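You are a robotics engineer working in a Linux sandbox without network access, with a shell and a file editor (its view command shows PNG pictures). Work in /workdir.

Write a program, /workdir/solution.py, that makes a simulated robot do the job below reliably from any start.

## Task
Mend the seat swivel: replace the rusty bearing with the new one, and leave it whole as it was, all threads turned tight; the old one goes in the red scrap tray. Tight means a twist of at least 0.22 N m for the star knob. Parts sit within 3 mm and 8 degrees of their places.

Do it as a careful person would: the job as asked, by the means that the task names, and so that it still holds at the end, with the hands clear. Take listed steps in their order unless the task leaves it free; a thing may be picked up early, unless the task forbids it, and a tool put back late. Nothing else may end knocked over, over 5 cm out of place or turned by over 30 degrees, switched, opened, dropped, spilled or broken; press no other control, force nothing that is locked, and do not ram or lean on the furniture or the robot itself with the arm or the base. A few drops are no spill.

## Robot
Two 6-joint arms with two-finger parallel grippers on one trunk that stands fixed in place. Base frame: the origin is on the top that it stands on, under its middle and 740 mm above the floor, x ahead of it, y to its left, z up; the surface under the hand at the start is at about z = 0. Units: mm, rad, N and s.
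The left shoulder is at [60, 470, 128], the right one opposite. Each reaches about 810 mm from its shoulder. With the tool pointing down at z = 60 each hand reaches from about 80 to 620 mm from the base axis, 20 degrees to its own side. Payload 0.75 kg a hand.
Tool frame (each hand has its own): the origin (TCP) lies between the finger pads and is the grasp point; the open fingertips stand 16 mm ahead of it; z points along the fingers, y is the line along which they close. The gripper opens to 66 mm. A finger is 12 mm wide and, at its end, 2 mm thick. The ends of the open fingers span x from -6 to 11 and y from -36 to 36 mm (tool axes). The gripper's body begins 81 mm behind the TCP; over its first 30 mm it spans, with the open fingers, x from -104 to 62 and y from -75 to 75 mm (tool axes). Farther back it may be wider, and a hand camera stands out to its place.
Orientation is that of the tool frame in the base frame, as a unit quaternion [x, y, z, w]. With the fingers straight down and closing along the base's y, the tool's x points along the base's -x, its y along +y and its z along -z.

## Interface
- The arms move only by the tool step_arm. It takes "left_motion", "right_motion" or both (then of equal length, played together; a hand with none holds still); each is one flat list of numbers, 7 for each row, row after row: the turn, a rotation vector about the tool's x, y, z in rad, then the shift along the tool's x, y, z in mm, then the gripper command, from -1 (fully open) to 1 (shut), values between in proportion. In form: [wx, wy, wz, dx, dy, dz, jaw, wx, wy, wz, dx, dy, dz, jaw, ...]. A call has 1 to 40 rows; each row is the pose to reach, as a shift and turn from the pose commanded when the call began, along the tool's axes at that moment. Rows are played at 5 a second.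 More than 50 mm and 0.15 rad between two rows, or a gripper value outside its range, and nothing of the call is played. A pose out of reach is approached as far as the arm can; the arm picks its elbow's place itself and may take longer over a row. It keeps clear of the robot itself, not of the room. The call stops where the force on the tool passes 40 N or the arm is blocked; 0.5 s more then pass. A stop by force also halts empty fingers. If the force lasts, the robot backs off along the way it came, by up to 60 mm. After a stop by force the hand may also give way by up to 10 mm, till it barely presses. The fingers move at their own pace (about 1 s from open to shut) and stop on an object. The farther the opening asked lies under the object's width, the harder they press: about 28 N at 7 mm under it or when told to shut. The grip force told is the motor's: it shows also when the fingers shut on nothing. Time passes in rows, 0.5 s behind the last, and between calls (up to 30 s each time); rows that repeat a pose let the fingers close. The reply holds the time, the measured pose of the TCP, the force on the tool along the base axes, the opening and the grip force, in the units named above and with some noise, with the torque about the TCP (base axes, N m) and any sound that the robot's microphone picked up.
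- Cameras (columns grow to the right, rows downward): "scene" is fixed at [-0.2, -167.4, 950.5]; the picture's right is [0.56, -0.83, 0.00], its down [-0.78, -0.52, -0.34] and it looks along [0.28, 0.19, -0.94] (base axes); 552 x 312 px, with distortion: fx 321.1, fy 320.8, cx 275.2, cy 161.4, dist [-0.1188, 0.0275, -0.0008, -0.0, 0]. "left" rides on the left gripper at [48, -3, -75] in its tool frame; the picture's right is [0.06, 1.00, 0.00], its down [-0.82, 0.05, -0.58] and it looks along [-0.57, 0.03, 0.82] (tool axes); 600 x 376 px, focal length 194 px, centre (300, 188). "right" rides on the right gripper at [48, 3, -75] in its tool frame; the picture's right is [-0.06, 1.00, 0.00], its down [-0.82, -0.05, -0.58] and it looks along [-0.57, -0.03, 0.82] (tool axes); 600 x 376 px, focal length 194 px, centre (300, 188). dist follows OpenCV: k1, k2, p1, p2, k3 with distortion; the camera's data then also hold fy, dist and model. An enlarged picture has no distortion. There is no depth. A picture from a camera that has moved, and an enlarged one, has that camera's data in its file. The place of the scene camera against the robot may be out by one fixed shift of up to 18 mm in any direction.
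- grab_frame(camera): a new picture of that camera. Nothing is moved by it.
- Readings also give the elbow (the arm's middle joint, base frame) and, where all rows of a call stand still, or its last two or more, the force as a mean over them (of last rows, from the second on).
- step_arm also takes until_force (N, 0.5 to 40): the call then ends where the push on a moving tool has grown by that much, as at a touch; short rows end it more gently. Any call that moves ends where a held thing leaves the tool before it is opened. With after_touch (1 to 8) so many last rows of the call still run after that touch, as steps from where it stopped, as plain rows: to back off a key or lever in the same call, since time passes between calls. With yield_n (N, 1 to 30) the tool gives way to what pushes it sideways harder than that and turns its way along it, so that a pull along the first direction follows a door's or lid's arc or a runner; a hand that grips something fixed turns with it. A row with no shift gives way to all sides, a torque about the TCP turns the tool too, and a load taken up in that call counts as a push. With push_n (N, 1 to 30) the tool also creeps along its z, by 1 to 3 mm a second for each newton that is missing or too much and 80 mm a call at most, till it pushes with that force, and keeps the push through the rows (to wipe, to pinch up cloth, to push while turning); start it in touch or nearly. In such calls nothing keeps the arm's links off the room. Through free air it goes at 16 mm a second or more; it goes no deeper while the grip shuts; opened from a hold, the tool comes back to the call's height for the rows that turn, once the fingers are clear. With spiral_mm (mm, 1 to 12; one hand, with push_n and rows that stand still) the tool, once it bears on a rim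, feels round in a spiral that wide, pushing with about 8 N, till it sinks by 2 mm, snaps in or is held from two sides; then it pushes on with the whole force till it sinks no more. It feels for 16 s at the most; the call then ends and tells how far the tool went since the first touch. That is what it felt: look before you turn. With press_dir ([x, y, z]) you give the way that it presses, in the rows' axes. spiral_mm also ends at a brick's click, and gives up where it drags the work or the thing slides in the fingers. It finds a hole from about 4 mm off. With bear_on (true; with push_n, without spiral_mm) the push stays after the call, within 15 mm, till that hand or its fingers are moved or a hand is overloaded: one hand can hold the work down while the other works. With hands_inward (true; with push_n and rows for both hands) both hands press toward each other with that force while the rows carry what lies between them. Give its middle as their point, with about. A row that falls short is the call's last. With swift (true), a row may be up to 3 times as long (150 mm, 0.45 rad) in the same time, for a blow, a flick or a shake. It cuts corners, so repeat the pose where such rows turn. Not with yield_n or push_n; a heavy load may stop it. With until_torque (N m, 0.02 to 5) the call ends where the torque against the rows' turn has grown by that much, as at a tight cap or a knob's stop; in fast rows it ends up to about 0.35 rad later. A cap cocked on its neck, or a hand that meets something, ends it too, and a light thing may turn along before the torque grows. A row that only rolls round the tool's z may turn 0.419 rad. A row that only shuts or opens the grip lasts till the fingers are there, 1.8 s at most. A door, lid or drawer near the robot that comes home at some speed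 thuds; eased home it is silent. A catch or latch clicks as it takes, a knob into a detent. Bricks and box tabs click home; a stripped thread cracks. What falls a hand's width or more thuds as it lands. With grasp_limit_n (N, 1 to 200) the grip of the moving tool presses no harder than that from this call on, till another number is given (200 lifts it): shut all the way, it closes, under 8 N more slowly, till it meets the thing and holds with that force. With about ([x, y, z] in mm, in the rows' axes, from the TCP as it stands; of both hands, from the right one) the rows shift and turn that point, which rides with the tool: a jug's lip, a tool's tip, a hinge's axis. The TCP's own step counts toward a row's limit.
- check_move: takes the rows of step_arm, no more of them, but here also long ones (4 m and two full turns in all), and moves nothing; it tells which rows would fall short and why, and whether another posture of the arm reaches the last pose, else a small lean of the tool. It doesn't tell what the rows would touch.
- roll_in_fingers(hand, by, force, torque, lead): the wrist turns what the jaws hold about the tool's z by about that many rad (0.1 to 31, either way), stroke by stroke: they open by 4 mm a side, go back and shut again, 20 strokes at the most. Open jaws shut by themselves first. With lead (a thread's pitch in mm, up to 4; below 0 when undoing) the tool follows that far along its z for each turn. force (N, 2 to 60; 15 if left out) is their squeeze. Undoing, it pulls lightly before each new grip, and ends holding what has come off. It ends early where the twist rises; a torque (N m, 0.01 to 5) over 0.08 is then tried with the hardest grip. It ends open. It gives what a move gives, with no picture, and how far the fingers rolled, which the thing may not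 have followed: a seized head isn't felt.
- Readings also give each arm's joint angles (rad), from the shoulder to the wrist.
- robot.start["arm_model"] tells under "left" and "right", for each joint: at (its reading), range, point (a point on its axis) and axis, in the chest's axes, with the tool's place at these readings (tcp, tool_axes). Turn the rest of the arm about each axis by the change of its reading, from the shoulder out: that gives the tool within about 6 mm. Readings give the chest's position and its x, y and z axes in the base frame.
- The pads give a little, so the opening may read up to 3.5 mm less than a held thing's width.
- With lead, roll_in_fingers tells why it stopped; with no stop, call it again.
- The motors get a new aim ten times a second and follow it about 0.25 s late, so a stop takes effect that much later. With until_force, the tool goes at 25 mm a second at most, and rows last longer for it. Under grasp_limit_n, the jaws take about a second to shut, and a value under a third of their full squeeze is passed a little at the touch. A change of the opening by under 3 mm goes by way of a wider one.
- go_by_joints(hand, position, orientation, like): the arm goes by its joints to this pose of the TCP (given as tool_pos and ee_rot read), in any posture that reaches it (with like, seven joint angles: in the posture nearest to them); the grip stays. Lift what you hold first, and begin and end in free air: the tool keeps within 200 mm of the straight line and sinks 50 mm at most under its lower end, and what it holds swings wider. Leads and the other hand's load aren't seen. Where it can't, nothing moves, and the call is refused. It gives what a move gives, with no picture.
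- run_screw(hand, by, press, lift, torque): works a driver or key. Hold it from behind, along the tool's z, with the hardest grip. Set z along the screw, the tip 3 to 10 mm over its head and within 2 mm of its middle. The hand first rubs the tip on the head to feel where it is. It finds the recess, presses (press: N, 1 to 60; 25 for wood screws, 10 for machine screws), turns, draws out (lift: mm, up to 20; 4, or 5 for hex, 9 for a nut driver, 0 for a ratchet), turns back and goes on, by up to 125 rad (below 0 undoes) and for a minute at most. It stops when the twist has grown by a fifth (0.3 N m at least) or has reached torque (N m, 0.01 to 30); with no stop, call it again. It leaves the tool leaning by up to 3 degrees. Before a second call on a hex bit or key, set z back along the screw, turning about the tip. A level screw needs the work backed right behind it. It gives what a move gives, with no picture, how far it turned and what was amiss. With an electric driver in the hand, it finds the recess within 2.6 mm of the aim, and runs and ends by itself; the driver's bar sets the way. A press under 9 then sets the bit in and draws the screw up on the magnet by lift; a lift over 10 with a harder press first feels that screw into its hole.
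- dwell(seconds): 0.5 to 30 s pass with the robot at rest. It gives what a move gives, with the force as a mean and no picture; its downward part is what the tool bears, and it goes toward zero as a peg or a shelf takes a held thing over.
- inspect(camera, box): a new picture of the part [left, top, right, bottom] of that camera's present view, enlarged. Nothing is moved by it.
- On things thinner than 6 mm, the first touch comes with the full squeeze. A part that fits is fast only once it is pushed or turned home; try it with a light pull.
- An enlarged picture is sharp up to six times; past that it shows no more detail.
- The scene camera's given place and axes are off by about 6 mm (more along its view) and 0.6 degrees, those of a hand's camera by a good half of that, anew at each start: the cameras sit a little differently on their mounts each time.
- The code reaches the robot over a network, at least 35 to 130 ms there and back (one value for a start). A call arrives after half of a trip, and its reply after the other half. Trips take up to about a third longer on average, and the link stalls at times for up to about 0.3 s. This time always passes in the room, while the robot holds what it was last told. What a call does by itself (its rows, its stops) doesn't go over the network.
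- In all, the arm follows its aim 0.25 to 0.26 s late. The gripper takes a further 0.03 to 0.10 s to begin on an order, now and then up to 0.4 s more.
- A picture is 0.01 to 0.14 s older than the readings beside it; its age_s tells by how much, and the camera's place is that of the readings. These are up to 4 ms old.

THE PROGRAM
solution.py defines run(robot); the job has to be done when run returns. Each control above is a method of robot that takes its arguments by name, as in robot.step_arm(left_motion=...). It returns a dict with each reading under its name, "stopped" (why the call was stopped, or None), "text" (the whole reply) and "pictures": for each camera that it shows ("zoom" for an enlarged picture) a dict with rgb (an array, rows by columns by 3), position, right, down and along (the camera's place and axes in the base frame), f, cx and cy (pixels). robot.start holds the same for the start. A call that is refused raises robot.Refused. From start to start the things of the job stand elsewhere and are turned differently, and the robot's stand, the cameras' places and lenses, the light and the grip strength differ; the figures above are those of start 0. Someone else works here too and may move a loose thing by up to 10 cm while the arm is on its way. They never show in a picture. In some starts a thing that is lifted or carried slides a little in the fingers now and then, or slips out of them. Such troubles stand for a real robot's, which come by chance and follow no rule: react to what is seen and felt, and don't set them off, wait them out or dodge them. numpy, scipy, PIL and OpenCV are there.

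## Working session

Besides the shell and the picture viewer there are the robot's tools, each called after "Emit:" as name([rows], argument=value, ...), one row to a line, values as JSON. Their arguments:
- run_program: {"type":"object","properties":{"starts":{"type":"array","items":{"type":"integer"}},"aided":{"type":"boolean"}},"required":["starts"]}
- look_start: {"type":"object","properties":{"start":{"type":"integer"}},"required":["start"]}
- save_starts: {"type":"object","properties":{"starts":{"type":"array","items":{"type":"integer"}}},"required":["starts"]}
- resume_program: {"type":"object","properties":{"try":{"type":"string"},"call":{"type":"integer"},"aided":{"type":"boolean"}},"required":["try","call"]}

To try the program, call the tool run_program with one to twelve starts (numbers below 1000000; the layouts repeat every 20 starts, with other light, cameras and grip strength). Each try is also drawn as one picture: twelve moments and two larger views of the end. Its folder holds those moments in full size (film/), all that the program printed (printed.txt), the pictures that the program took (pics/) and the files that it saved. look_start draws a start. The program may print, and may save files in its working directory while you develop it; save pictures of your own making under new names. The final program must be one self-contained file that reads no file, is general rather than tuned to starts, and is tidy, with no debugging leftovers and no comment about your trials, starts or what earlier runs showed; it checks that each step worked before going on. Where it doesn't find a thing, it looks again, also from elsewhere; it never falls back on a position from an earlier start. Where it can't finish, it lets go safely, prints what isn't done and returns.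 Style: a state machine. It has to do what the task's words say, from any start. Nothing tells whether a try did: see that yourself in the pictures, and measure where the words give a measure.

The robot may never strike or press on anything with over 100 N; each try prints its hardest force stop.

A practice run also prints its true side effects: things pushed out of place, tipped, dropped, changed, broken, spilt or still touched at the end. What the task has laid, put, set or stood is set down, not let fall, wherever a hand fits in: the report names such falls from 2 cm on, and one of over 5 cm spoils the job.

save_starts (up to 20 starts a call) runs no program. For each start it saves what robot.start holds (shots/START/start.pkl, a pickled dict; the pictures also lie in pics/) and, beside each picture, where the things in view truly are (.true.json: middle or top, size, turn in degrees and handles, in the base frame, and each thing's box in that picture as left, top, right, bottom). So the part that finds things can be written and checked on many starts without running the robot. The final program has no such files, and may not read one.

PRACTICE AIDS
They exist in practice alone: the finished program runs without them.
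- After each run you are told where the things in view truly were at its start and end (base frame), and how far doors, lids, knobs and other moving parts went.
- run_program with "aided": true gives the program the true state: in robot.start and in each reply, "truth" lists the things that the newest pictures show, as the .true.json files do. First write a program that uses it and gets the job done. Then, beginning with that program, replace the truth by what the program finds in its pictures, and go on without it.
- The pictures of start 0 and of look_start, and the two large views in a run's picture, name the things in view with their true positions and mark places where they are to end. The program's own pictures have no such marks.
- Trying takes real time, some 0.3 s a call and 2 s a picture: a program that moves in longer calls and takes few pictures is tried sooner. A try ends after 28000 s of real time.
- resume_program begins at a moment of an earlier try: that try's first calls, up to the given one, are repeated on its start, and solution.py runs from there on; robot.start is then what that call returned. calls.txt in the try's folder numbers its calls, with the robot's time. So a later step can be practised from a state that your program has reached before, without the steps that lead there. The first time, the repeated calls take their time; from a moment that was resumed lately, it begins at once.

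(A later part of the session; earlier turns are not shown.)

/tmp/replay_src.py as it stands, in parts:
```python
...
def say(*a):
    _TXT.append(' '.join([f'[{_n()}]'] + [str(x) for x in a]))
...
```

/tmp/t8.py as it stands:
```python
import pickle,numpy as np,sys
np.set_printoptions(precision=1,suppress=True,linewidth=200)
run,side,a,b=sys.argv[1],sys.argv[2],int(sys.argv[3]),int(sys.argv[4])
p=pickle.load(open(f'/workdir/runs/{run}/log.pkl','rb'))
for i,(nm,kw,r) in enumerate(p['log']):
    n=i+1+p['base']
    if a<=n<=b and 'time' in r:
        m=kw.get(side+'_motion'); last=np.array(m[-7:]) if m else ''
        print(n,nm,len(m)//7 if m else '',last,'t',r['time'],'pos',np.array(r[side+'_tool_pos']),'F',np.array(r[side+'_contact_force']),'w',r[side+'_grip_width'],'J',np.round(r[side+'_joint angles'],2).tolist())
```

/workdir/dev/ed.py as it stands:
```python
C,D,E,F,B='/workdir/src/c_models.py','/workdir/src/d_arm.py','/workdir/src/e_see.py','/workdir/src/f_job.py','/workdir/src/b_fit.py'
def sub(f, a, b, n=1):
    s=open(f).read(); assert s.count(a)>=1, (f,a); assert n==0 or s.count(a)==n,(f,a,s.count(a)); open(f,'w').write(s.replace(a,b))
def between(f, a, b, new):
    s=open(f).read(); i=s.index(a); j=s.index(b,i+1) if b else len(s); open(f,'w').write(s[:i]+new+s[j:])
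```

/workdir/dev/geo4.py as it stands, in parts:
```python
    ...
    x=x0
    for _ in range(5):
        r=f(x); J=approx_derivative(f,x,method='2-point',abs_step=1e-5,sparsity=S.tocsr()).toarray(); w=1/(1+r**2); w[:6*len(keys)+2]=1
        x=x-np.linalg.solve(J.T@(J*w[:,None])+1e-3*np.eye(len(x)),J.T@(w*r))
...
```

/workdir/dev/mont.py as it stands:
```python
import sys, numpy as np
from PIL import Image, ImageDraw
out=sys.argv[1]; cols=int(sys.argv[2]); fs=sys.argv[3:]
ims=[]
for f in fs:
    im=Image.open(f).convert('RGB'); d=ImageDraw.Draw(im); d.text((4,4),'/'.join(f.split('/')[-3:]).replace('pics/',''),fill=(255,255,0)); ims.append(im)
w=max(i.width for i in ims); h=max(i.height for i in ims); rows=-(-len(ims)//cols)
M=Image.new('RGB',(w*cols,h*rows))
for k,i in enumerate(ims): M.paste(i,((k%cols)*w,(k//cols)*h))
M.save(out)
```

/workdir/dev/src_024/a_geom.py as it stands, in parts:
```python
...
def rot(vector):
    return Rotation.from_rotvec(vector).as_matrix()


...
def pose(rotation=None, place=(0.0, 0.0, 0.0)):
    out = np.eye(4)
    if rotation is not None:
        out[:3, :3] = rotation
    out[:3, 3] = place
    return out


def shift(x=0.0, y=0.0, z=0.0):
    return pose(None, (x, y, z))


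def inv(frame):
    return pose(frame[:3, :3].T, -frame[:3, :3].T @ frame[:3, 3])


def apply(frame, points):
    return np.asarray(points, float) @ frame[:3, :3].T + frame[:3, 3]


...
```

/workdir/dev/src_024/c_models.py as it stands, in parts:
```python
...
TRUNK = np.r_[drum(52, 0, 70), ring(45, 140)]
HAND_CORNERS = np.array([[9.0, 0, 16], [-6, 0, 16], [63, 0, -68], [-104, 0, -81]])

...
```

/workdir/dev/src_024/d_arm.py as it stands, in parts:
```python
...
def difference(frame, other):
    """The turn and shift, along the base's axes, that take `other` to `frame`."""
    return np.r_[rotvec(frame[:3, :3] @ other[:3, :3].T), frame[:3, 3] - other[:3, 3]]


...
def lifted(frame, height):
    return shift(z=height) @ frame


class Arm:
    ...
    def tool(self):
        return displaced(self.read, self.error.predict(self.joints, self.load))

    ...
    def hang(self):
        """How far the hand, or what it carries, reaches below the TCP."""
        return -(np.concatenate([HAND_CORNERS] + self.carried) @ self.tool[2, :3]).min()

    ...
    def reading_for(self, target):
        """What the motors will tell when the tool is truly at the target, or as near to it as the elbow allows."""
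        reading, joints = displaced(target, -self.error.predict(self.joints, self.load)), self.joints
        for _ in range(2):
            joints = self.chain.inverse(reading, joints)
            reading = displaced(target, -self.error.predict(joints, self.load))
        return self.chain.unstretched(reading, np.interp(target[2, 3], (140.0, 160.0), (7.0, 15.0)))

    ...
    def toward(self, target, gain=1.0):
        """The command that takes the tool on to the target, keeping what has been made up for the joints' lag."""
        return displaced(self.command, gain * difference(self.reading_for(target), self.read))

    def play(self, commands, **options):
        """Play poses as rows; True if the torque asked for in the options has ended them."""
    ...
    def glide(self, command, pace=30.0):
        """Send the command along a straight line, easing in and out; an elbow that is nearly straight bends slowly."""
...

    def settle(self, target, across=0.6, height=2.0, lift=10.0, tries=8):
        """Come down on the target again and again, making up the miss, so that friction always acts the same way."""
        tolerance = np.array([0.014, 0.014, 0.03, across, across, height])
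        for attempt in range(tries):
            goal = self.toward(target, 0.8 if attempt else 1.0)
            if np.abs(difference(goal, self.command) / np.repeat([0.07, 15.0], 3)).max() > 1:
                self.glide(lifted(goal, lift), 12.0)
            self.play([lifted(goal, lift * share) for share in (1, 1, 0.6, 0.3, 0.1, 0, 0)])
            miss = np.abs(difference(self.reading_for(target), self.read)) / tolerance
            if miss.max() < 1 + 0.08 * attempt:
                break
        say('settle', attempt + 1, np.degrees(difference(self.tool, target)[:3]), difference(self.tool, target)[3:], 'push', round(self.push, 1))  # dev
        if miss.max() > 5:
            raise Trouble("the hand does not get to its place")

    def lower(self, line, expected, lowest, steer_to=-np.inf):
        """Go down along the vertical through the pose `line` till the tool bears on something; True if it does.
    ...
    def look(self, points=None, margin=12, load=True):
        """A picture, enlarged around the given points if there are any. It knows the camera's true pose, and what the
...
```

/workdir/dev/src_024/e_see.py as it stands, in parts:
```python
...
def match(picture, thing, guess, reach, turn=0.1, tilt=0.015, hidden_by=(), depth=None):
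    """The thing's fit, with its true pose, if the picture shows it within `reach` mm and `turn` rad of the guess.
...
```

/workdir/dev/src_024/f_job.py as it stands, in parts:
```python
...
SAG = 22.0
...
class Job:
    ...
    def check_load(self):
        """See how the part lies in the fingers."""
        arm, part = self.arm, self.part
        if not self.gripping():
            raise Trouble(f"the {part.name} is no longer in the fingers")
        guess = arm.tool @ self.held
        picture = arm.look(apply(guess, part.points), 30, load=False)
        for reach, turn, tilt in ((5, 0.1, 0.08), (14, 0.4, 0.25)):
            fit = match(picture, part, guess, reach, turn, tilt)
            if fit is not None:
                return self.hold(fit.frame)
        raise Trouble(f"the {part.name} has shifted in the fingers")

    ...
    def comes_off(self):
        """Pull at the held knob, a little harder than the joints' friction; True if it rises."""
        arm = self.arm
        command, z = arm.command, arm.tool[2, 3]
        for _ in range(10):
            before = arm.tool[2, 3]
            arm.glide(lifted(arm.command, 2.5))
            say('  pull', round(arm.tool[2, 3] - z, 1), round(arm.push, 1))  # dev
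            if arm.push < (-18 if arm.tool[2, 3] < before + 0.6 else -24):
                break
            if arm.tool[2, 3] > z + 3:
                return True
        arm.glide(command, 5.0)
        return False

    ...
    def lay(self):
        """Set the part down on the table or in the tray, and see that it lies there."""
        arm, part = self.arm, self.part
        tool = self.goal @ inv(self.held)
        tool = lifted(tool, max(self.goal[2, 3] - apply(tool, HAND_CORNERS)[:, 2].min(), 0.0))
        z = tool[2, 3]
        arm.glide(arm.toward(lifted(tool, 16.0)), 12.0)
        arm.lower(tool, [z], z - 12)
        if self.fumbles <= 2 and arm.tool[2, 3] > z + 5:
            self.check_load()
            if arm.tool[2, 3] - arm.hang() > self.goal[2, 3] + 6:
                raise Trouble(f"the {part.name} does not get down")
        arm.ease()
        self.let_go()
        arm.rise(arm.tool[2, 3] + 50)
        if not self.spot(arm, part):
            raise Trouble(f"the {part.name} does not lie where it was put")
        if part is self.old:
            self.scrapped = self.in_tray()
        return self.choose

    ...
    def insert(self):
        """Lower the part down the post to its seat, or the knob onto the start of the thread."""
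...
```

```bash
cd /workdir && awk -F'[][]' '$2>=147 && $2<=300' runs/024_start11/say.txt | grep -v "see stand" | cut -c1-180; grep "knob \[" runs/024_start11/say.txt
```

```text
[147] shut star knob 39.6 [-0.32  0.71 -1.69]
[147] STATE unscrew star knob table right t 202.1
[151]   pull 0.7 -9.2
[152]   pull 1.8 -8.7
[153]   pull 3.3 -11.5
[153] STATE lift star knob table right t 209.7
[156]   see star knob 161/166=0.97 z 138.1 tint [ 0.05 -0.02] off [ 0.57  0.86 -0.75] [-1.34 -2.76 -2.39]
[157] sight right innov [-0.76  0.99  1.51] [-3.36  2.52 -0.25] left [ 0.75  0.83 -0.02] J6 -2.79
[157] STATE carry star knob table right t 211.9
[157] aim star knob table 0.0 [190.   0.   0.]
[161]   see star knob 161/167=0.96 z 90.8 tint [ 0.08 -0.01] off [ 0.05  0.08 -0.06] [ 0.44 -0.5  -0.39]
[161] STATE lay star knob table right t 218.3
[163]   lower 20.5 [ 1.03 -1.39] push -8.2 -0.9 [-1.8 -9.5  0.3]
[164]   lower 12.9 [ 1.05 -2.28] push -10.0 -0.3 [-2.1 -9.6 -0.2]
[165]   lower 4.3 [ 1.03 -2.25] push -9.2 2.0 [-3.  -9.9  2.3]
[166]   lower 1.3 [ 1.22 -1.52] push -11.2 0.9 [ -3.  -11.    1.4]
[167]   lower 1.2 [0.24 2.62] push 0.1 1.6 [-0.5 -1.3  2.5]
[168]   lower 0.2 [0.34 2.13] push 3.5 1.6 [-0.3  1.6  2.8]
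[169]   lower -0.3 [0.42 1.99] push 2.2 5.0 [-0.2 -5.   6.5]
[170]   lower -0.3 [0.36 2.04] push 14.7 10.6 [ 1.2  3.  12.4]
[171]   eased 9.8 [0.6 2.4 6.7] 21.8
[175]   see star knob 194/201=0.97 z 0.1 tint [ 0.03 -0.05] off [-2.39  0.96  0.32] [-0.47  0.2   0.55]
[175] STATE choose star knob table right t 235.2
[175] plan brass collar table strain 13.1 right (np.float64(0.36), np.float64(0.0))
[175] STATE approach brass collar table right t 235.2
[180] sight right innov [-0.49 -0.13 -0.05] [ 2.8   1.48 -1.1 ] left [ 0.1   0.12 -0.08] J6 0.31
[181]   see brass collar 277/282=0.98 z 100.7 tint [0.36 1.47] off [-0.83  0.04 -0.32] [-0.3   0.17  0.  ]
[183] sight right innov [-0.07  0.07  0.08] [ 0.19  0.36 -0.14] left [ 0.09  0.16 -0.06] J6 0.32
[184]   see brass collar 262/268=0.98 z 100.6 tint [0.36 1.45] off [ 0.98 -0.13 -0.09] [-0.32  0.21  0.  ]
[184] STATE grasp brass collar table right t 244.1
[189] settle 4 [ 0.15 -0.12  0.24] [-0.86  0.05  0.66] push 5.3
[190] shut brass collar 28.4 [-0.03  0.22 -0.  ]
[190] STATE lift brass collar table right t 254.6
[193]   see brass collar 193/193=1.00 z 136.6 tint [0.34 1.39] off [0.73 0.54 0.14] [-0.32  0.23 -0.  ]
[194] sight right innov [-0.17  0.07 -0.16] [-0.19  0.08  0.86] left [0.23 0.35 0.07] J6 0.3
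[194] STATE carry brass collar table right t 257.5
[194] aim brass collar table 0.0 [ 285. -280.    0.]
[197]   see brass collar 193/194=0.99 z 93.3 tint [0.32 1.29] off [-0.   -0.    0.01] [ 0.03 -0.11  0.  ]
[197] STATE lay brass collar table right t 262.6
[199]   lower 10.5 [0.3  1.04] push 4.0 5.5 [-1.5 -1.9  9. ]
[200]   lower 10.8 [1.79 4.1 ] push 8.1 29.1 [-10.4  -9.8  32.6]
[201]   see brass collar 194/194=1.00 z 11.2 tint [0.35 1.32] off [-0.03 -0.   -0.02] [ 0.02  0.14 -0.  ]
[201] PRINT Setback: the brass collar does not get down
[201] STATE recover brass collar table right t 267.9
[203] STATE carry brass collar table right t 270.9
[203] aim brass collar table 0.0 [205.  80.   0.]
[208]   see brass collar 191/194=0.98 z 92.9 tint [0.34 1.4 ] off [ 0.01  0.03 -0.04] [0.03 0.07 0.  ]
[208] STATE lay brass collar table right t 281.9
[210]   lower 8.8 [0.15 0.28] push 1.0 0.5 [ 0.5 -0.5  2.1]
[211]   lower 1.5 [ 0.09 -0.37] push -2.8 -0.2 [ 0. -5.  1.]
[212]   lower -1.2 [-0.33  0.16] push -0.6 1.2 [-0.6 -2.9  2.6]
[213]   lower -2.3 [-0.33  0.92] push 5.6 5.5 [-0.4 -0.7  7. ]
[214]   lower -2.3 [-0.25  2.14] push 13.7 6.2 [0.8 8.1 8. ]
[215]   eased 5.7 [0.4 2.7 2.9] 15.9
[219]   see brass collar 231/231=1.00 z -3.5 tint [0.32 1.3 ] off [ 0.12  1.71 -1.52] [ 0.09  0.22 -0.  ]
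[219] STATE choose brass collar table right t 295.7
[219] plan spider table strain 15.6 right (np.float64(0.36), np.float64(0.64))
[219] STATE approach spider table right t 295.7
[224] sight right innov [-0.08  0.26  0.32] [-1.51  1.81 -0.58] left [-0.04  0.1  -0.05] J6 -0.51
[225]   see spider 438/443=0.99 z 72.1 tint [0.25 0.14] off [0.1  0.26 0.05] [-0.26 -0.04 -0.16]
[227] sight right innov [ 0.04 -0.13  0.13] [-0.26  0.13  0.07] left [-0.07  0.04  0.01] J6 -0.52
[228]   see spider 402/426=0.94 z 72.2 tint [0.26 0.15] off [-0.03 -0.09  0.15] [-0.28 -0.09 -0.09]
[228] STATE grasp spider table right t 306.3
[232] settle 3 [-0.11  0.18 -0.14] [ 0.82 -0.36  0.2 ] push 4.9
[233] shut spider 39.5 [ 0.3  -0.42 -0.75]
[233] STATE lift spider table right t 317.4
[236]   see spider 361/372=0.97 z 136.1 tint [0.23 0.14] off [-0.39 -0.17 -0.05] [ 1.    0.03 -0.19]
[237] sight right innov [ 0.12  0.23 -0.09] [ 0.13 -0.2  -3.43] left [ 0.03 -0.76  0.05] J6 -0.48
[237] STATE carry spider table right t 320.7
[237] aim spider table 0.0 [ 195. -160.    0.]
[241]   see spider 362/372=0.97 z 98.5 tint [0.24 0.1 ] off [ 0.01 -0.05  0.01] [ 0.01  0.05 -0.02]
[241] STATE lay spider table right t 326.4
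[243]   lower 8.8 [-0.6   1.07] push 2.4 -0.1 [-1.8  1.1  2.3]
[244]   lower 4.9 [-0.01  1.19] push 1.4 6.1 [-0.9 -4.5  8.7]
[245]   lower 4.8 [0.06 1.59] push 11.5 12.8 [-2.  -1.5 15.5]
[246]   eased 4.4 [0.1 0.8 1.9] 34.4
[250]   see spider 455/484=0.94 z 5.5 tint [0.22 0.1 ] off [-0.27 -0.27  0.81] [-0.07  0.1   0.16]
[250] STATE choose spider table right t 338.2
[250] plan rusty bearing tray strain 35.5 right (np.float64(0.25), np.float64(0.0))
[250] STATE approach rusty bearing tray right t 338.2
[254] sight right innov [0.02 0.   0.05] [ 0.23 -0.43 -0.05] left [ 0.05 -0.06 -0.04] J6 0.27
[255]   see rusty bearing 317/324=0.98 z 56.4 tint [0.59 0.57] off [ 0.05 -0.38  0.41] [-0.25  0.1  -0.  ]
[257] sight right innov [ 0.18 -0.03  0.39] [-1.04  0.61  0.24] left [-0.12  0.    0.03] J6 0.29
[258]   see rusty bearing 319/344=0.93 z 56.1 tint [0.6  0.59] off [ 0.11 -0.17 -0.29] [-0.13  0.12  0.  ]
[258] STATE grasp rusty bearing tray right t 348.4
[260] settle 1 [-0.2   0.12  0.25] [-0.53  0.01 -0.34] push 4.5
[261] shut rusty bearing 51.1 [-0.95 -0.48 -2.32]
[261] STATE lift rusty bearing tray right t 353.4
[264]   see rusty bearing 222/249=0.89 z 137.5 tint [0.63 0.65] off [ 0.9   1.78 -0.2 ] [ 0.39 -0.01  0.  ]
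[265] sight right innov [-0.01 -0.07 -0.05] [ 0.16 -0.13  0.37] left [-0.03  0.    0.12] J6 0.26
[265] STATE carry rusty bearing tray right t 356.9
[265] aim rusty bearing tray 31.5 [ 407.56 -237.83    4.  ]
[268]   see rusty bearing 222/253=0.88 z 102.3 tint [0.62 0.61] off [-0.04 -0.04  0.01] [-0.02  0.04  0.  ]
[269]   see scrap tray 105/183=0.57 z 8.7 tint [0.49 0.04] off [-16.37   6.63   8.71] [-0.26 -0.01  7.9 ]
[271]   see scrap tray 173/206=0.84 z 9.4 tint [1.   0.16] off [3.36 1.84 9.39] [-0.32  0.19  1.49]
[271] STATE carry rusty bearing tray right t 361.6
[271] aim rusty bearing tray 25.3 [ 441.92 -237.71    4.  ]
[274]   see rusty bearing 241/253=0.95 z 93.7 tint [0.62 0.62] off [ 0.   -0.02  0.02] [-0.02  0.01 -0.  ]
[275]   see scrap tray 213/240=0.89 z 8.0 tint [0.97 0.14] off [-0.64 -1.74  7.96] [-0.26  0.39  0.07]
[275] STATE lay rusty bearing tray right t 366.5
[277]   lower 12.7 [0.71 1.53] push 3.2 -0.1 [0.7 1.6 1.5]
[278]   lower 6.0 [1.05 1.35] push 11.7 6.7 [1.9 2.5 8.5]
[279]   lower 6.1 [1.44 1.54] push 7.7 8.8 [-1.3 -0.7 10.7]
[280]   lower 6.1 [1.64 1.54] push 11.6 11.2 [-1.4 -0.5 14.5]
[281]   see rusty bearing 247/253=0.98 z 10.3 tint [0.59 0.52] off [ 0.01 -0.05  0.19] [-0.34 -0.14 -0.  ]
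[281] PRINT Setback: the rusty bearing does not get down
[281] STATE recover rusty bearing tray right t 374.6
[283] STATE carry rusty bearing tray right t 377.7
[283] aim rusty bearing tray 26.9 [ 443.76 -237.52    4.  ]
[285]   see rusty bearing 242/252=0.96 z 94.1 tint [0.63 0.64] off [0.12 0.21 0.01] [ 1.38 -0.76 -0.  ]
[286]   see scrap tray 168/172=0.98 z 7.8 tint [0.96 0.14] off [-2.62  6.97  7.83] [-0.18 -0.04  0.16]
[286] STATE lay rusty bearing tray right t 379.4
[288]   lower 21.3 [-0.08  1.8 ] push 2.6 -0.2 [1.  0.6 2.1]
[289]   lower 14.2 [-0.13 -0.25] push 2.8 -0.2 [0.5 1.7 1.8]
[290]   lower 6.2 [ 0.25 -0.15] push 2.7 2.5 [-0.8 -0.1  4.6]
[291]   lower 6.2 [0.63 0.1 ] push -0.7 7.4 [-5.3 -5.2  9.6]
[292]   lower 6.0 [0.93 0.48] push 3.9 14.7 [-6.8 -5.  17.1]
[293]   see rusty bearing 251/253=0.99 z 10.2 tint [0.59 0.52] off [0.04 0.   0.2 ] [-0.14 -0.25 -0.  ]
[293] PRINT Setback: the rusty bearing does not get down
[293] STATE recover rusty bearing tray right t 388.6
[295] STATE carry rusty bearing tray right t 391.7
[295] aim rusty bearing tray 25.7 [ 438.67 -242.96    4.  ]
[297]   see rusty bearing 248/250=0.99 z 93.5 tint [0.62 0.62] off [ 0.06  0.1  -0.04] [ 0.69 -0.41  0.  ]
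[298]   see scrap tray 245/273=0.90 z 8.0 tint [0.99 0.15] off [ 0.26 -0.69  7.99] [-0.3   0.08  0.05]
[298] STATE lay rusty bearing tray right t 393.2
[300]   lower 21.9 [0.58 1.23] push 1.2 0.4 [-0.9  1.2  1.6]
[30] knob [ -1.12   1.1  110.72] 20.188342174941177
[42] knob [ -1.25   0.77 111.02] -66.93435246121615
[56] knob [ -1.06   0.79 112.03] -141.2195371027928
[69] knob [ -0.86   0.74 113.1 ] 147.68624657965105
[79] knob [ -0.93   0.78 114.39] 75.90205101456635
[88] knob [ -0.88   0.47 114.96] 3.53300834292098
[97] knob [ -0.84   0.51 115.98] -67.4232290361609
[143] knob [ -1.39  -0.25 117.86] -169.77027328418117
```

```bash
cd /workdir && for d in runs/016_start* runs/024_start*; do echo -n "${d:5}: "; grep "knob \[\|  pull\|STATE lift star\|STATE insert star" $d/say.txt | awk '/knob \[/{gsub(/[][]/," "); z=$5} /pull/{if(z!=""){printf " z=%s:",z; z=""}; printf " %s/%s",$3,$4} /STATE lift/{printf " LIFT"} /STATE insert/{printf " INS"}'; echo; done
```

```text
016_start11: 
016_start12:  z=115.63: 0.0/-11.5 0.0/-9.0 0.1/-20.3 z=116.95: 0.5/-4.6 1.6/-2.1 3.5/-7.7 LIFT LIFT INS 0.0/-19.5
016_start20:  z=115.36: -0.0/-2.4 0.0/-15.2 -0.0/-17.2 0.1/-18.9 z=116.25: -0.0/-15.1 0.2/-25.4 z=116.67: 3.7/-13.6 LIFT LIFT INS 0.0/-17.3 0.0/-8.7 0.0/-20.7
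016_start23:  z=116.1: 0.1/-13.1 0.1/-21.0 z=117.05: 0.1/-6.6 3.4/-13.1 LIFT LIFT INS -0.0/-19.8
016_start25:  z=116.27: -0.0/-9.0 0.0/-23.7 z=116.99: 0.7/-9.5 4.9/-11.2 LIFT LIFT INS -0.0/-17.7 -0.0/-19.0
016_start26:  z=115.79: 0.1/-18.0 z=117.04: 0.9/-9.5 4.8/-9.1 LIFT LIFT INS 0.1/-17.5 0.0/-20.1
016_start28:  z=116.22: 0.0/-10.6 -0.0/-14.2 0.1/-14.4 0.1/-18.8 z=117.21: 2.5/-9.9 4.6/-11.1 LIFT LIFT INS 0.1/-14.8 0.2/-19.5
016_start30:  z=116.1: -0.0/-1.8 0.1/-18.5 z=116.98: 2.6/-7.1 4.6/-7.9 LIFT LIFT INS -0.0/-9.4 0.1/-11.8 0.0/-14.3 0.1/-18.1
016_start33:  z=116.24: -0.0/-1.1 0.1/-9.6 0.5/-20.4 z=117.24: 0.1/-2.1 2.1/-9.7 5.2/-10.0 LIFT LIFT INS 0.1/-8.9 0.1/-14.7 0.1/-17.3 0.2/-19.4
016_start37:  z=115.36: -0.0/-9.4 0.1/-14.2 0.1/-19.7 z=116.79: -0.0/-16.9 0.0/-18.7 z=117.21: 0.1/0.2 1.7/-7.4 3.8/-9.7 LIFT
016_start4:  z=115.24: 0.0/-21.5 z=116.16: -0.1/-0.2 -0.1/-17.1 -0.1/-19.1 z=117.05: 1.1/-4.7 5.4/-6.5 LIFT LIFT INS 0.0/-18.3 z=116.83: 0.0/-11.9 0.0/-14.1 0.0/-15.1 0.2/-18.0
016_start9:  z=116.04: -0.0/5.8 0.1/-14.7 0.3/-21.9 z=116.71: -0.4/-3.2 2.0/-6.2 7.2/-10.7 LIFT LIFT INS 0.5/-20.6
024_start11:  z=115.98: 0.2/-8.3 0.2/-6.2 0.6/-14.4 0.6/-16.0 0.8/-14.3 1.6/-17.6 2.0/-8.1 2.5/-1.8 3.0/1.1 4.1/-21.6 LIFT z=117.86: 0.7/-9.2 1.8/-8.7 3.3/-11.5 LIFT
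024_start37:  z=115.31: 0.0/-11.1 0.0/-17.6 0.1/-19.0 z=116.71: 0.1/-3.1 0.1/-18.1 z=117.09: -0.0/-5.1 3.5/-12.1 LIFT LIFT INS 0.1/-16.7 0.1/-9.5 0.1/-23.2
024_start41:  z=115.69: -0.0/-16.8 0.1/-20.5 z=115.78: 0.1/-22.0 z=116.85: 2.0/-11.1 2.7/-9.0 8.2/-9.8 LIFT LIFT INS 0.1/-18.8
024_start42:  z=115.2: 0.1/2.3 0.1/-4.5 0.2/-20.6 z=116.36: 0.0/-1.8 0.1/-18.9 z=116.97: 0.4/-11.1 1.5/-5.5 8.3/-13.5 LIFT LIFT INS 0.0/-18.4
024_start43:  z=116.17: 0.1/-6.0 0.2/-21.3 z=117.25: 1.8/-9.6 9.0/-11.6 LIFT LIFT INS -0.0/-15.6 0.1/-18.7 z=116.72: 0.1/-20.9
024_start45:  z=115.47: 0.0/-14.7 0.0/-7.5 0.1/-18.5 z=116.09: 0.2/-28.1 z=117.06: 3.6/-10.0 LIFT LIFT INS 0.1/-20.8
024_start46:  z=115.22: 0.1/-15.9 0.1/-12.2 0.2/-18.7 z=116.15: 0.1/-4.7 0.2/-24.8 z=116.84: 2.6/-12.5 4.0/-11.5 LIFT LIFT INS 0.0/-11.9 -0.0/-14.6 0.1/-15.3 0.1/-20.3
024_start47:  z=115.74: -0.0/-14.9 0.1/-23.5 z=116.84: 0.9/-0.8 2.1/-7.5 5.5/-10.3 LIFT LIFT INS 0.1/-17.8 0.1/-21.0
024_start48:  z=115.26: 0.0/-12.4 0.1/-15.3 0.1/-18.8 z=116.06: -0.0/-6.1 0.2/-13.9 1.3/-24.7 z=117.87: 1.4/4.9 1.4/-8.2 3.1/-10.0 LIFT LIFT INS -0.0/-9.9 0.1/-14.4 0.1/-15.9 0.2/-13.0 0.5/-20.5
024_start50:  z=116.27: -0.0/-8.9 -0.0/-16.8 -0.0/-19.6 z=116.98: 1.2/-7.3 3.4/-7.2 LIFT LIFT INS 0.1/-12.3 0.1/-14.1 0.2/-16.7 0.2/-20.2
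024_start53:  z=115.86: -0.0/4.0 0.1/-10.1 0.1/-17.5 0.2/-21.2 z=116.88: 1.5/-6.8 5.7/-8.0 LIFT LIFT INS 0.1/-10.7 0.2/-12.7 0.2/-15.9 0.2/-19.2
024_start54:  z=116.22: -0.1/-16.5 -0.0/-10.2 0.0/-22.0 z=116.85: 0.6/-1.7 6.0/-5.2 LIFT LIFT INS -0.0/-10.2 -0.0/-12.0 0.0/-15.8 0.0/-18.1 z=117.57: 0.1/-16.2 0.2/-19.6
```

```bash
cd /workdir && awk -F'[][]' '$2>=245 && $2<=345' runs/024_start46/say.txt | grep -v "see stand\|lower" | cut -c1-180; echo; awk -F'[][]' '$2>=100 && $2<=135' runs/024_start48/say.txt | grep -v "see stand\|lower" | cut -c1-180; python /tmp/t8.py 024_start48 left 105 120 | cut -c1-180
```

```text
[245] settle 1 [ 0.16  0.04 -0.26] [-0.59  0.07 -0.1 ] push 5.3
[246] shut new bearing 50.6 [-0.45 -0.46 -0.16]
[246] STATE lift new bearing post left t 338.4
[249]   see new bearing 247/249=0.99 z 30.7 tint [0.06 0.06] off [0.   0.56 0.24] [-1.36 -0.46  0.  ]
[249] STATE carry new bearing post left t 341.1
[249] held new bearing slide 0.9 z 0.5 tilt 0.028
[249] aim new bearing post 0.0 [348.19 -24.59  56.  ]
[254]   see new bearing 250/252=0.99 z 140.6 tint [0.06 0.04] off [ 0.01 -0.02 -0.05] [-0.07 -0.02 -0.  ]
[254] STATE line_up new bearing post left t 349.9
[255] sight left innov [ 1.45  0.23 -0.2 ] [  8.72 -11.15  -5.67] left [ 0.01 -0.01 -0.  ] J6 -0.01
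[260] settle 5 [-0.12 -0.01 -0.05] [-0.53 -0.17  2.48] push 6.4
[261]   see new bearing 122/246=0.50 z 125.3 tint [0.05 0.03] off [ 5.12  7.   -3.17] [ 0.07 -0.22 -0.  ]
[261]   see new bearing 128/233=0.55 z 116.7 tint [0.05 0.03] off [ 10.32  11.53 -11.84] [-2.38  0.78  0.  ]
[261] PRINT Setback: the new bearing has shifted in the fingers
[261] STATE recover new bearing post left t 359.9
[263] STATE carry new bearing post left t 362.0
[263] held new bearing slide 0.9 z 0.5 tilt 0.029
[263] aim new bearing post 0.0 [348.19 -24.59  56.  ]
[265]   see new bearing 141/265=0.53 z 138.2 tint [0.05 0.03] off [-1.34 -4.12 -1.03] [-0.69 -1.98  0.  ]
[265]   see new bearing 123/239=0.51 z 129.8 tint [0.05 0.03] off [ 6.48 11.51 -9.54] [-1.1   2.06  0.  ]
[265] PRINT Setback: the new bearing has shifted in the fingers
[265] STATE recover new bearing post left t 363.0
[265] STATE carry new bearing post left t 363.0
[265] held new bearing slide 0.9 z 0.5 tilt 0.029
[265] aim new bearing post 0.0 [348.19 -24.59  56.  ]
[267]   see new bearing 152/249=0.61 z 138.1 tint [0.05 0.03] off [ 0.29  0.54 -0.62] [0.37 0.23 0.  ]
[267]   see new bearing 121/239=0.51 z 130.4 tint [0.05 0.03] off [ 4.83 11.78 -8.5 ] [ 0.72  4.17 -0.01]
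[267] PRINT Setback: the new bearing has shifted in the fingers
[267] STATE recover new bearing post left t 364.1
[267] STATE carry new bearing post left t 364.1
[267] aim new bearing table 2.0 [316. 200.   0.]
[269] STATE lay new bearing table left t 368.6
[275]   eased 4.3 [-0.3 -1.4  1.7] 21.3
[279]   see new bearing 290/303=0.96 z 3.2 tint [0.04 0.04] off [-0.73 -0.92  1.63] [0.02 0.1  0.  ]
[279] STATE choose new bearing table left t 380.6
[279] plan new bearing post strain 4.3 left (np.float64(0.25), np.float64(0.0))
[279] STATE approach new bearing post left t 380.6
[281]   see new bearing 282/300=0.94 z 3.3 tint [0.04 0.04] off [ 0.32 -0.61  0.09] [0.08 0.06 0.  ]
[283]   see new bearing 295/295=1.00 z 2.5 tint [0.05 0.04] off [ 0.28  0.28 -0.79] [-0.11  0.05  0.  ]
[283] STATE grasp new bearing post left t 383.9
[286] settle 2 [-0.08  0.01 -0.1 ] [ 0.69  0.31 -0.34] push 6.5
[287] shut new bearing 49.8 [-0.63 -0.64 -0.92]
[287] STATE lift new bearing post left t 390.4
[290]   see new bearing 244/249=0.98 z 29.1 tint [0.05 0.04] off [-0.37  0.56  0.02] [-0.01  0.24 -0.  ]
[290] STATE carry new bearing post left t 393.1
[290] held new bearing slide 0.6 z 1.1 tilt 0.006
[290] aim new bearing post 0.0 [348.19 -24.59  56.  ]
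[294]   see new bearing 247/252=0.98 z 140.3 tint [0.05 0.05] off [ 0.03 -0.05 -0.03] [-0.13 -0.06 -0.  ]
[294] STATE line_up new bearing post left t 399.8
[295] sight left innov [-0.16 -0.12 -0.08] [-0.17 -0.06 -0.22] left [-0.17  0.16 -0.06] J6 0.0
[302] settle 7 [ 0.23  0.09 -0.03] [ 0.53  0.15 -0.48] push 2.8
[303]   see new bearing 247/252=0.98 z 125.5 tint [0.05 0.04] off [-0.04  0.    0.01] [ 0.01  0.06 -0.  ]
[304] sight left innov [-0.12  0.02 -0.01] [-0.28 -0.02  0.08] left [-0.12  0.06  0.02] J6 0.0
[304] STATE insert new bearing post left t 413.7
[320] inserted new bearing over rest 0.0 [ 0.33 -1.16]
[321]   eased 10.0 [ 1.9 -3.2  8.2] 75.2
[326] sight left innov [0.28 0.34 0.04] [ 0.57 -0.03 -1.24] left [ 0.06 -0.06  0.  ] J6 0.01
[327]   see new bearing 313/349=0.90 z 56.0 tint [0.04 0.02] off [ 0.61  0.6  -0.02] [-0.45  0.21 -0.  ]
[327] seated new bearing [ 0.3  -0.8  55.98] -113.76512534741492
[327] STATE choose new bearing post left t 438.9
[327] plan spider post strain 6.4 right (np.float64(0.14), np.float64(-0.01))
[327] STATE approach spider post right t 438.9
[333]   see spider 486/559=0.87 z 1.5 tint [0.19 0.07] off [-0.17  0.33  0.12] [-0.73  0.05 -0.01]
[335]   see spider 135/416=0.32 z -7.7 tint [0.01 0.02] off [-13.29  -1.22  -9.22] [ 0.16  0.07 -0.16]
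[337]   see spider 392/407=0.96 z 1.0 tint [0.2  0.07] off [0.71 2.38 1.02] [-0.05  0.15 -0.62]
[337] STATE choose spider post right t 453.5
[337] plan spider post strain 30.8 right (np.float64(0.36), np.float64(1.42))
[337] STATE approach spider post right t 453.5
[342]   see spider 414/424=0.98 z 1.2 tint [0.17 0.04] off [ 0.22 -0.65  0.23] [-0.23  0.36  0.41]
[344]   see spider 340/357=0.95 z 0.8 tint [0.2  0.07] off [ 0.17 -0.31 -0.45] [-0.31  0.39 -0.15]
[344] STATE grasp spider post right t 467.4

[101]   pull -0.0 -6.1
[102]   pull 0.2 -13.9
[103]   pull 1.3 -24.7
[105] STATE wind star knob table left t 153.0
[108] sight left innov [-0.06  0.04 -0.24] [-0.42  0.03 -0.14] left [ 0.03  0.11 -0.11] J6 2.23
[109]   see star knob 261/290=0.90 z 117.3 tint [ 0.02 -0.04] off [-1.08 -0.06  0.58] [ 0.13  0.28 -0.34]
[109] knob [  0.65  -0.26 117.34] -107.29204896769511
[109] STATE grasp star knob table left t 156.9
[117] settle 8 [ 0.61  0.25 -0.14] [ 0.09  2.03 -8.24] push 11.8
[117] PRINT Setback: the hand does not get to its place
[117] STATE recover star knob table left t 174.3
[118] STATE take_stock star knob table left t 176.2
[122] sight left innov [ 0.09  0.51 -0.06] [ 1.86 -0.41  0.39] left [ 0.89 -0.29  0.23] J6 0.11
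[123]   see star knob 223/230=0.97 z 118.6 tint [-0.01 -0.12] off [-0.39 -0.02  6.13] [-1.12  0.04  0.28]
[123] STATE choose star knob table left t 180.8
[123] plan star knob table strain 0.6 left (np.float64(0.0), np.float64(0.39))
[123] STATE approach star knob table left t 180.8
[126] sight left innov [-0.55 -1.01 -0.03] [-1.54  1.57 -0.06] left [-1.29  0.78 -0.18] J6 -0.28
[127]   see star knob 258/272=0.95 z 118.1 tint [ 0.02 -0.07] off [ 0.35 -0.57 -0.55] [-0.55  0.55 -0.05]
[127] STATE wind star knob table left t 185.1
[129] sight left innov [-0.1   0.03 -0.03] [ 0.18  0.05 -0.02] left [ 0.08  0.16 -0.01] J6 2.22
[130]   see star knob 259/282=0.92 z 117.9 tint [ 0.03 -0.04] off [-0.08  1.39 -0.2 ] [ 0.33 -0.06 -0.08]
[130] knob [  0.8   -0.1  117.87] -107.14982129926368
[130] STATE grasp star knob table left t 188.7
105 step_arm 2 [ 0.  0.  0.  0.  0.  0. -1.] t 153.0 pos [350.6  39.4 140.9] F [  6.6 -11.3   1.1] w 65.4 J [0.98, 0.6, 0.0, 0.97, 0.0, 1.57, 2.8]
106 step_arm 7 [ 0.   0.   2.7  0.   0.   0.  -1. ] t 155.1 pos [350.4  40.6 141.3] F [ 0.7 -1.7 -2.4] w 65.4 J [0.98, 0.6, 0.0, 0.97, -0.0, 1.57, 0.1]
107 step_arm 6 [ 0.   0.   2.3  0.   0.   0.  -1. ] t 156.9 pos [350.4  40.1 141.3] F [  7.8 -12.7   3.3] w 65.4 J [0.98, 0.6, 0.0, 0.97, -0.0, 1.57, -2.23]
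110 step_arm 7 [-0.  -0.   0.   1.5 -0.5 -1.  -1. ] t 159.9 pos [352.   40.7 147.6] F [ 5.1 -8.4  3.8] w 65.4 J [0.97, 0.6, 0.0, 0.95, -0.0, 1.59, -2.23]
111 step_arm 7 [ 0.  -0.   0.  -0.1  0.1  4.3 -1. ] t 162.0 pos [351.9  41.  144.1] F [ 4.7 -7.   4. ] w 65.4 J [0.97, 0.6, 0.0, 0.96, -0.0, 1.58, -2.24]
112 step_arm 7 [ 0.  -0.  -0.   0.   0.4  1.5 -1. ] t 164.1 pos [352.2  40.  147.4] F [ 2.1 -3.9  3.7] w 65.4 J [0.97, 0.6, 0.0, 0.95, 0.0, 1.58, -2.24]
113 step_arm 7 [ 0.  -0.  -0.  -0.3 -0.4  4.1 -1. ] t 166.1 pos [351.8  40.3 144.2] F [ 2.5 -2.9  4.8] w 65.4 J [0.97, 0.61, 0.0, 0.94, 0.0, 1.59, -2.23]
114 step_arm 7 [-0.   0.   0.   0.1 -0.2  1.5 -1. ] t 168.2 pos [351.9  40.9 138.5] F [ 5.2 -7.5  3.2] w 65.4 J [0.97, 0.61, 0.0, 0.96, 0.0, 1.58, -2.24]
115 step_arm 7 [-0.   0.   0.  -0.   0.3 -3.  -1. ] t 170.2 pos [352.1  40.7 140. ] F [ 4.1 -5.4  2.6] w 65.4 J [0.97, 0.61, 0.0, 0.96, 0.0, 1.58, -2.24]
116 step_arm 7 [-0.   0.   0.  -0.2  0.2 -1.8 -1. ] t 172.3 pos [352.6  39.8 144.7] F [ 4.5 -6.5  3.8] w 65.4 J [0.97, 0.61, 0.0, 0.94, 0.0, 1.59, -2.24]
117 step_arm 7 [ 0.   0.   0.  -0.6 -0.5  1.9 -1. ] t 174.3 pos [351.9  42.5 134. ] F [  8.2 -12.3   2.4] w 65.4 J [0.97, 0.61, 0.0, 0.98, -0.0, 1.57, -2.24]
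118 step_arm 6 [ -0.    0.   -0.   -0.1  -0.2 -38.5  -1. ] t 176.2 pos [351.8  43.2 176.8] F [-7.5  9.2 -5.1] w 65.4 J [0.97, 0.61, 0.0, 0.84, -0.0, 1.7, -2.24]
119 step_arm 6 [-0.  -0.  -2.2  0.   0.   0.  -1. ] t 178.1 pos [351.7  42.8 177. ] F [-4.3  6.1 -3.8] w 65.4 J [0.97, 0.61, 0.0, 0.84, -0.0, 1.7, -0.0]
120 step_arm 5 [-0.  -0.1  0.1 46.4 -0.9 -5.5 -1. ] t 179.7 pos [326.3  79.3 178.1] F [  8.  -11.6   3.4] w 65.4 J [0.97, 0.34, 0.0, 1.28, -0.0, 1.44, -0.11]
```

```bash
cd /workdir && d=runs/024_start46; python dev/mont.py /tmp/m.png 2 $d/f0254_* $d/f0261_*  $d/f0267_* $d/f0335_*; python /tmp/t8.py 024_start46 left 249 270 | cut -c1-180; grep -n "\[33[3-7]\]" $d/say.txt | cut -c1-200
```

```text
250 step_arm 12 [ -0.   -0.   -0.  -41.9   0.7 -99.7   1. ] t 344.1 pos [359.2 288.7 153.5] F [ 1.2 -0.1 -7.6] w 50.6 J [0.76, 0.03, 0.0, 1.84, -0.39, 1.36, 1.77]
251 step_arm 5 [-0.   0.   1.8  0.   0.   0.   1. ] t 345.6 pos [358.8 288.5 155.2] F [ 4.2 -3.4 -4.6] w 50.6 J [0.76, 0.03, 0.0, 1.83, -0.39, 1.37, 0.01]
252 step_arm 13 [   0.4   -0.5    0.1 -224.9 -190.7 -108.8    1. ] t 348.8 pos [351.5 -20.8 170.7] F [-6.8 12.5 -4.4] w 50.6 J [1.05, 0.51, 0.0, 1.07, -0.05, 1.19, 0.01]
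253 step_arm 3 [-0.  -0.  -0.   3.7 -2.1 19.7  1. ] t 349.9 pos [355.1 -27.7 156.6] F [ 0.8 -1.8  1.5] w 50.6 J [1.05, 0.53, 0.0, 1.1, -0.05, 1.12, 0.01]
256 step_arm 7 [ 0.  -0.  -0.  20.4 -3.1  1.3  1. ] t 352.1 pos [343.7 -13.  130.5] F [  8.2 -14.2  -1.1] w 50.2 J [1.06, 0.48, 0.0, 1.26, -0.05, 1.02, 0.03]
257 step_arm 7 [  0.   -0.    0.   -5.5   0.4 -12.3   1. ] t 354.1 pos [343.1 -13.9 145.6] F [  7.9 -10.6  -0.4] w 50.2 J [1.06, 0.45, 0.0, 1.26, -0.05, 1.02, 0.03]
258 step_arm 7 [ 0.  -0.   0.  -0.3  0.7 -1.3  1. ] t 356.0 pos [343.1 -14.6 147.4] F [  7.1 -12.5  -0.3] w 50.2 J [1.06, 0.45, 0.0, 1.25, -0.05, 1.03, 0.02]
259 step_arm 7 [ 0.   0.  -0.   0.7  0.9 -0.2  1. ] t 358.0 pos [342.4 -14.1 148.9] F [  6.3 -12.4  -0.2] w 50.2 J [1.06, 0.45, 0.0, 1.26, -0.05, 1.03, 0.02]
260 step_arm 7 [-0.   0.  -0.   0.6  1.1  1.1  1. ] t 359.9 pos [343.1 -13.4 149.8] F [  5.7 -10.2   0.1] w 50.2 J [1.06, 0.45, 0.0, 1.26, -0.05, 1.03, 0.02]
262 step_arm 2 [-0.   0.  -0.  -4.1  0.4 -8.6  1. ] t 361.1 pos [343.2 -11.  151.7] F [-2.5  0.8 -7.1] w 50.2 J [1.05, 0.45, 0.0, 1.25, -0.05, 1.05, 0.02]
263 step_arm 2 [-0.   0.  -0.  -3.2  0.3 -6.8  1. ] t 362.0 pos [343.2 -11.4 158.5] F [-0.8 -0.2 -7.3] w 50.2 J [1.05, 0.45, 0.0, 1.23, -0.05, 1.08, 0.02]
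264 step_arm 2 [-0.  -0.   0.  -0.8 -0.6  2.8  1. ] t 363.0 pos [344.6 -14.8 160.6] F [ 4.4 -8.7 -1.3] w 50.2 J [1.05, 0.45, 0.0, 1.22, -0.04, 1.06, 0.02]
266 step_arm 2 [-0.   0.   0.   3.4 -0.2  3.1  1. ] t 364.1 pos [345.8 -14.  160.1] F [ 5.8 -9.4 -1.5] w 50.2 J [1.05, 0.44, 0.0, 1.23, -0.05, 1.06, 0.03]
268 step_arm 10 [ -0.1   0.   -0.2 188.   88.5 -90.2   1. ] t 366.9 pos [311.7 209.5 170.6] F [ 6.9 -7.5 -1.3] w 50.2 J [0.82, -0.21, 0.0, 2.05, -0.04, 0.91, 0.02]
269 step_arm 6 [-0.  -0.   0.  26.  -0.7 56.4  1. ] t 368.6 pos [312.4 213.4 116.3] F [-0.7 -0.9  2.9] w 50.2 J [0.81, -0.16, 0.0, 2.2, -0.05, 0.69, 0.02]
270 step_arm 9 [ 0.   0.   0.  32.5 -6.1 73.5  1. ] t 371.0 pos [311.2 211.   36.8] F [ 1.6 -1.2  1.6] w 50.2 J [0.82, 0.02, 0.0, 2.32, -0.09, 0.4, 0.07]
289:[333]   see spider 486/559=0.87 z 1.5 tint [0.19 0.07] off [-0.17  0.33  0.12] [-0.73  0.05 -0.01]
290:[335]   see spider 135/416=0.32 z -7.7 tint [0.01 0.02] off [-13.29  -1.22  -9.22] [ 0.16  0.07 -0.16]
291:[337]   see spider 392/407=0.96 z 1.0 tint [0.2  0.07] off [0.71 2.38 1.02] [-0.05  0.15 -0.62]
292:[337] STATE choose spider post right t 453.5
293:[337] plan spider post strain 30.8 right (np.float64(0.36), np.float64(1.42))
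294:[337] STATE approach spider post right t 453.5
```

View /tmp/m.png

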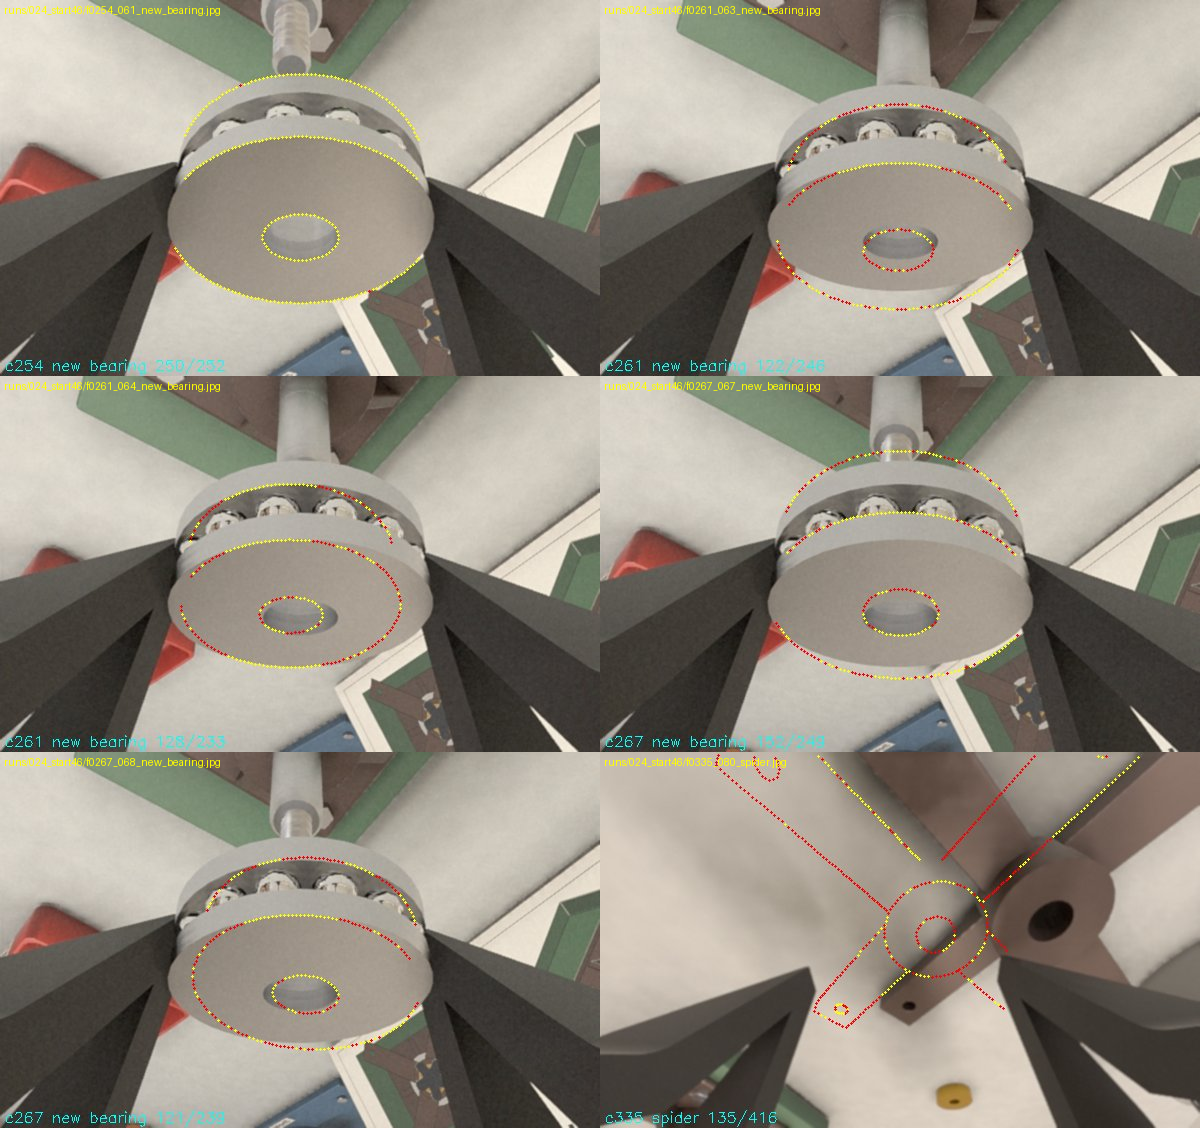

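```bash
cd /workdir && python - <<'EOF'
import sys; sys.path.insert(0,'dev')
from ed import *
between(D,"    def settle(self","        say('settle'",'''    def settle(self, target, across=0.6, height=2.0, lift=10.0, tries=8):
        """Come down on the target again and again, making up the miss, so that friction always acts the same way.
        The hand may sag when it moves sideways, so it does that well above the target."""
        tolerance = np.array([0.014, 0.014, 0.03, across, across, height])
        for attempt in range(tries):
            miss = np.abs(difference(self.reading_for(target), self.read))
            if (miss[:5] > [0.07, 0.07, 0.07, 4.0, 4.0]).any():
                self.glide(self.toward(lifted(target, SAG)), 12.0)
            if self.tool[2, 3] > target[2, 3] + 15:
                self.glide(self.toward(lifted(target, lift)), 12.0)
            goal = self.toward(target, 0.8 if attempt else 1.0)
            self.play([lifted(goal, lift * share) for share in (1, 1, 0.6, 0.3, 0.1, 0, 0)])
            miss = np.abs(difference(self.reading_for(target), self.read)) / tolerance
            if miss.max() < 1 + 0.08 * attempt:
                break
''')
sub(F,'''        guess = arm.tool @ self.held
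        picture = arm.look(apply(guess, part.points), 30, load=False)
        for reach, turn, tilt in ((5, 0.1, 0.08), (14, 0.4, 0.25)):
            fit = match(picture, part, guess, reach, turn, tilt)
''','''        picture = arm.look(apply(arm.tool @ self.held, part.points), 30, load=False)
        for pivot, reach in [(0.0, 5), (0.0, 14)] + [(way * angle, 8) for angle in (0.2, 0.4, 0.6) for way in (1, -1)]:
            guess = arm.tool @ PADS @ pose(rot([0.0, pivot, 0.0])) @ inv(PADS) @ self.held
            fit = match(picture, part, guess, reach, 0.025 * reach, 0.017 * reach)
''')
sub(F,'''        """See how the part lies in the fingers."""''','''        """See how the part lies in the fingers; it may have slid, or swung about the pads."""''')
sub(C,"HAND_CORNERS = ","PADS = shift(2.5, 0.0, 10.0)\nHAND_CORNERS = ")
sub(F,"        for _ in range(10):\n            before = arm.tool[2, 3]","        for _ in range(5):\n            before = arm.tool[2, 3]")
sub(F,"arm.lower(tool, [z], z - 12)","arm.lower(tool, [z], z - 20)")
sub(F,"if arm.tool[2, 3] - arm.hang() > self.goal[2, 3] + 6:","if arm.tool[2, 3] - arm.hang() > self.goal[2, 3] + (14 if self.bound == \"tray\" else 7):")
EOF
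grep -n "def recognise" -A26 src/f_job.py
```

```text
140:    def recognise(self, arm, thing, guess):
141-        """Look closely for a loose thing near the guessed pose, in each way that it may lie, and note the likeliest."""
142-        picture, best = self.look_at(arm, thing, guess, 14), -np.inf
143-        for form in thing.forms():
144-            if best > 0.9:
145-                break
146-            if form.tip:
147-                turn = thing.forms()[0].period if form.tip == np.pi else form.period
148-                fit = match(picture, form, self.grounded(guess), 12, turn / 2, 0.06, depth=2.0)
149-            else:
150-                fit = match(picture, form, guess, 12, form.period / 2 if thing.fallen or thing is self.knob else 0.2)
151-            if fit is None:
152-                continue
153-            height = abs((fit.frame - self.grounded(fit.frame))[2, 3])
154-            if fit.share - 0.01 * height > best and not (form.tip and height > 5 + arm.error.doubt(arm.joints, arm.load)):
155-                best, thing.frame = fit.share - 0.01 * height, level(fit.frame)
156-                if thing is self.tray:
157-                    thing.frame[2, 3] = 0.0
158-                else:
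159-                    thing.lie(form.tip)
160-        return best > -np.inf
161-
162-    def spot(self, arm, thing):
163-        """Look for a loose thing from where the arm is: first where it last was, then all over the picture."""
164-        if thing.frame is not None and self.recognise(arm, thing, thing.frame):
165-            return True
166-        picture, tried = arm.look(), []
```

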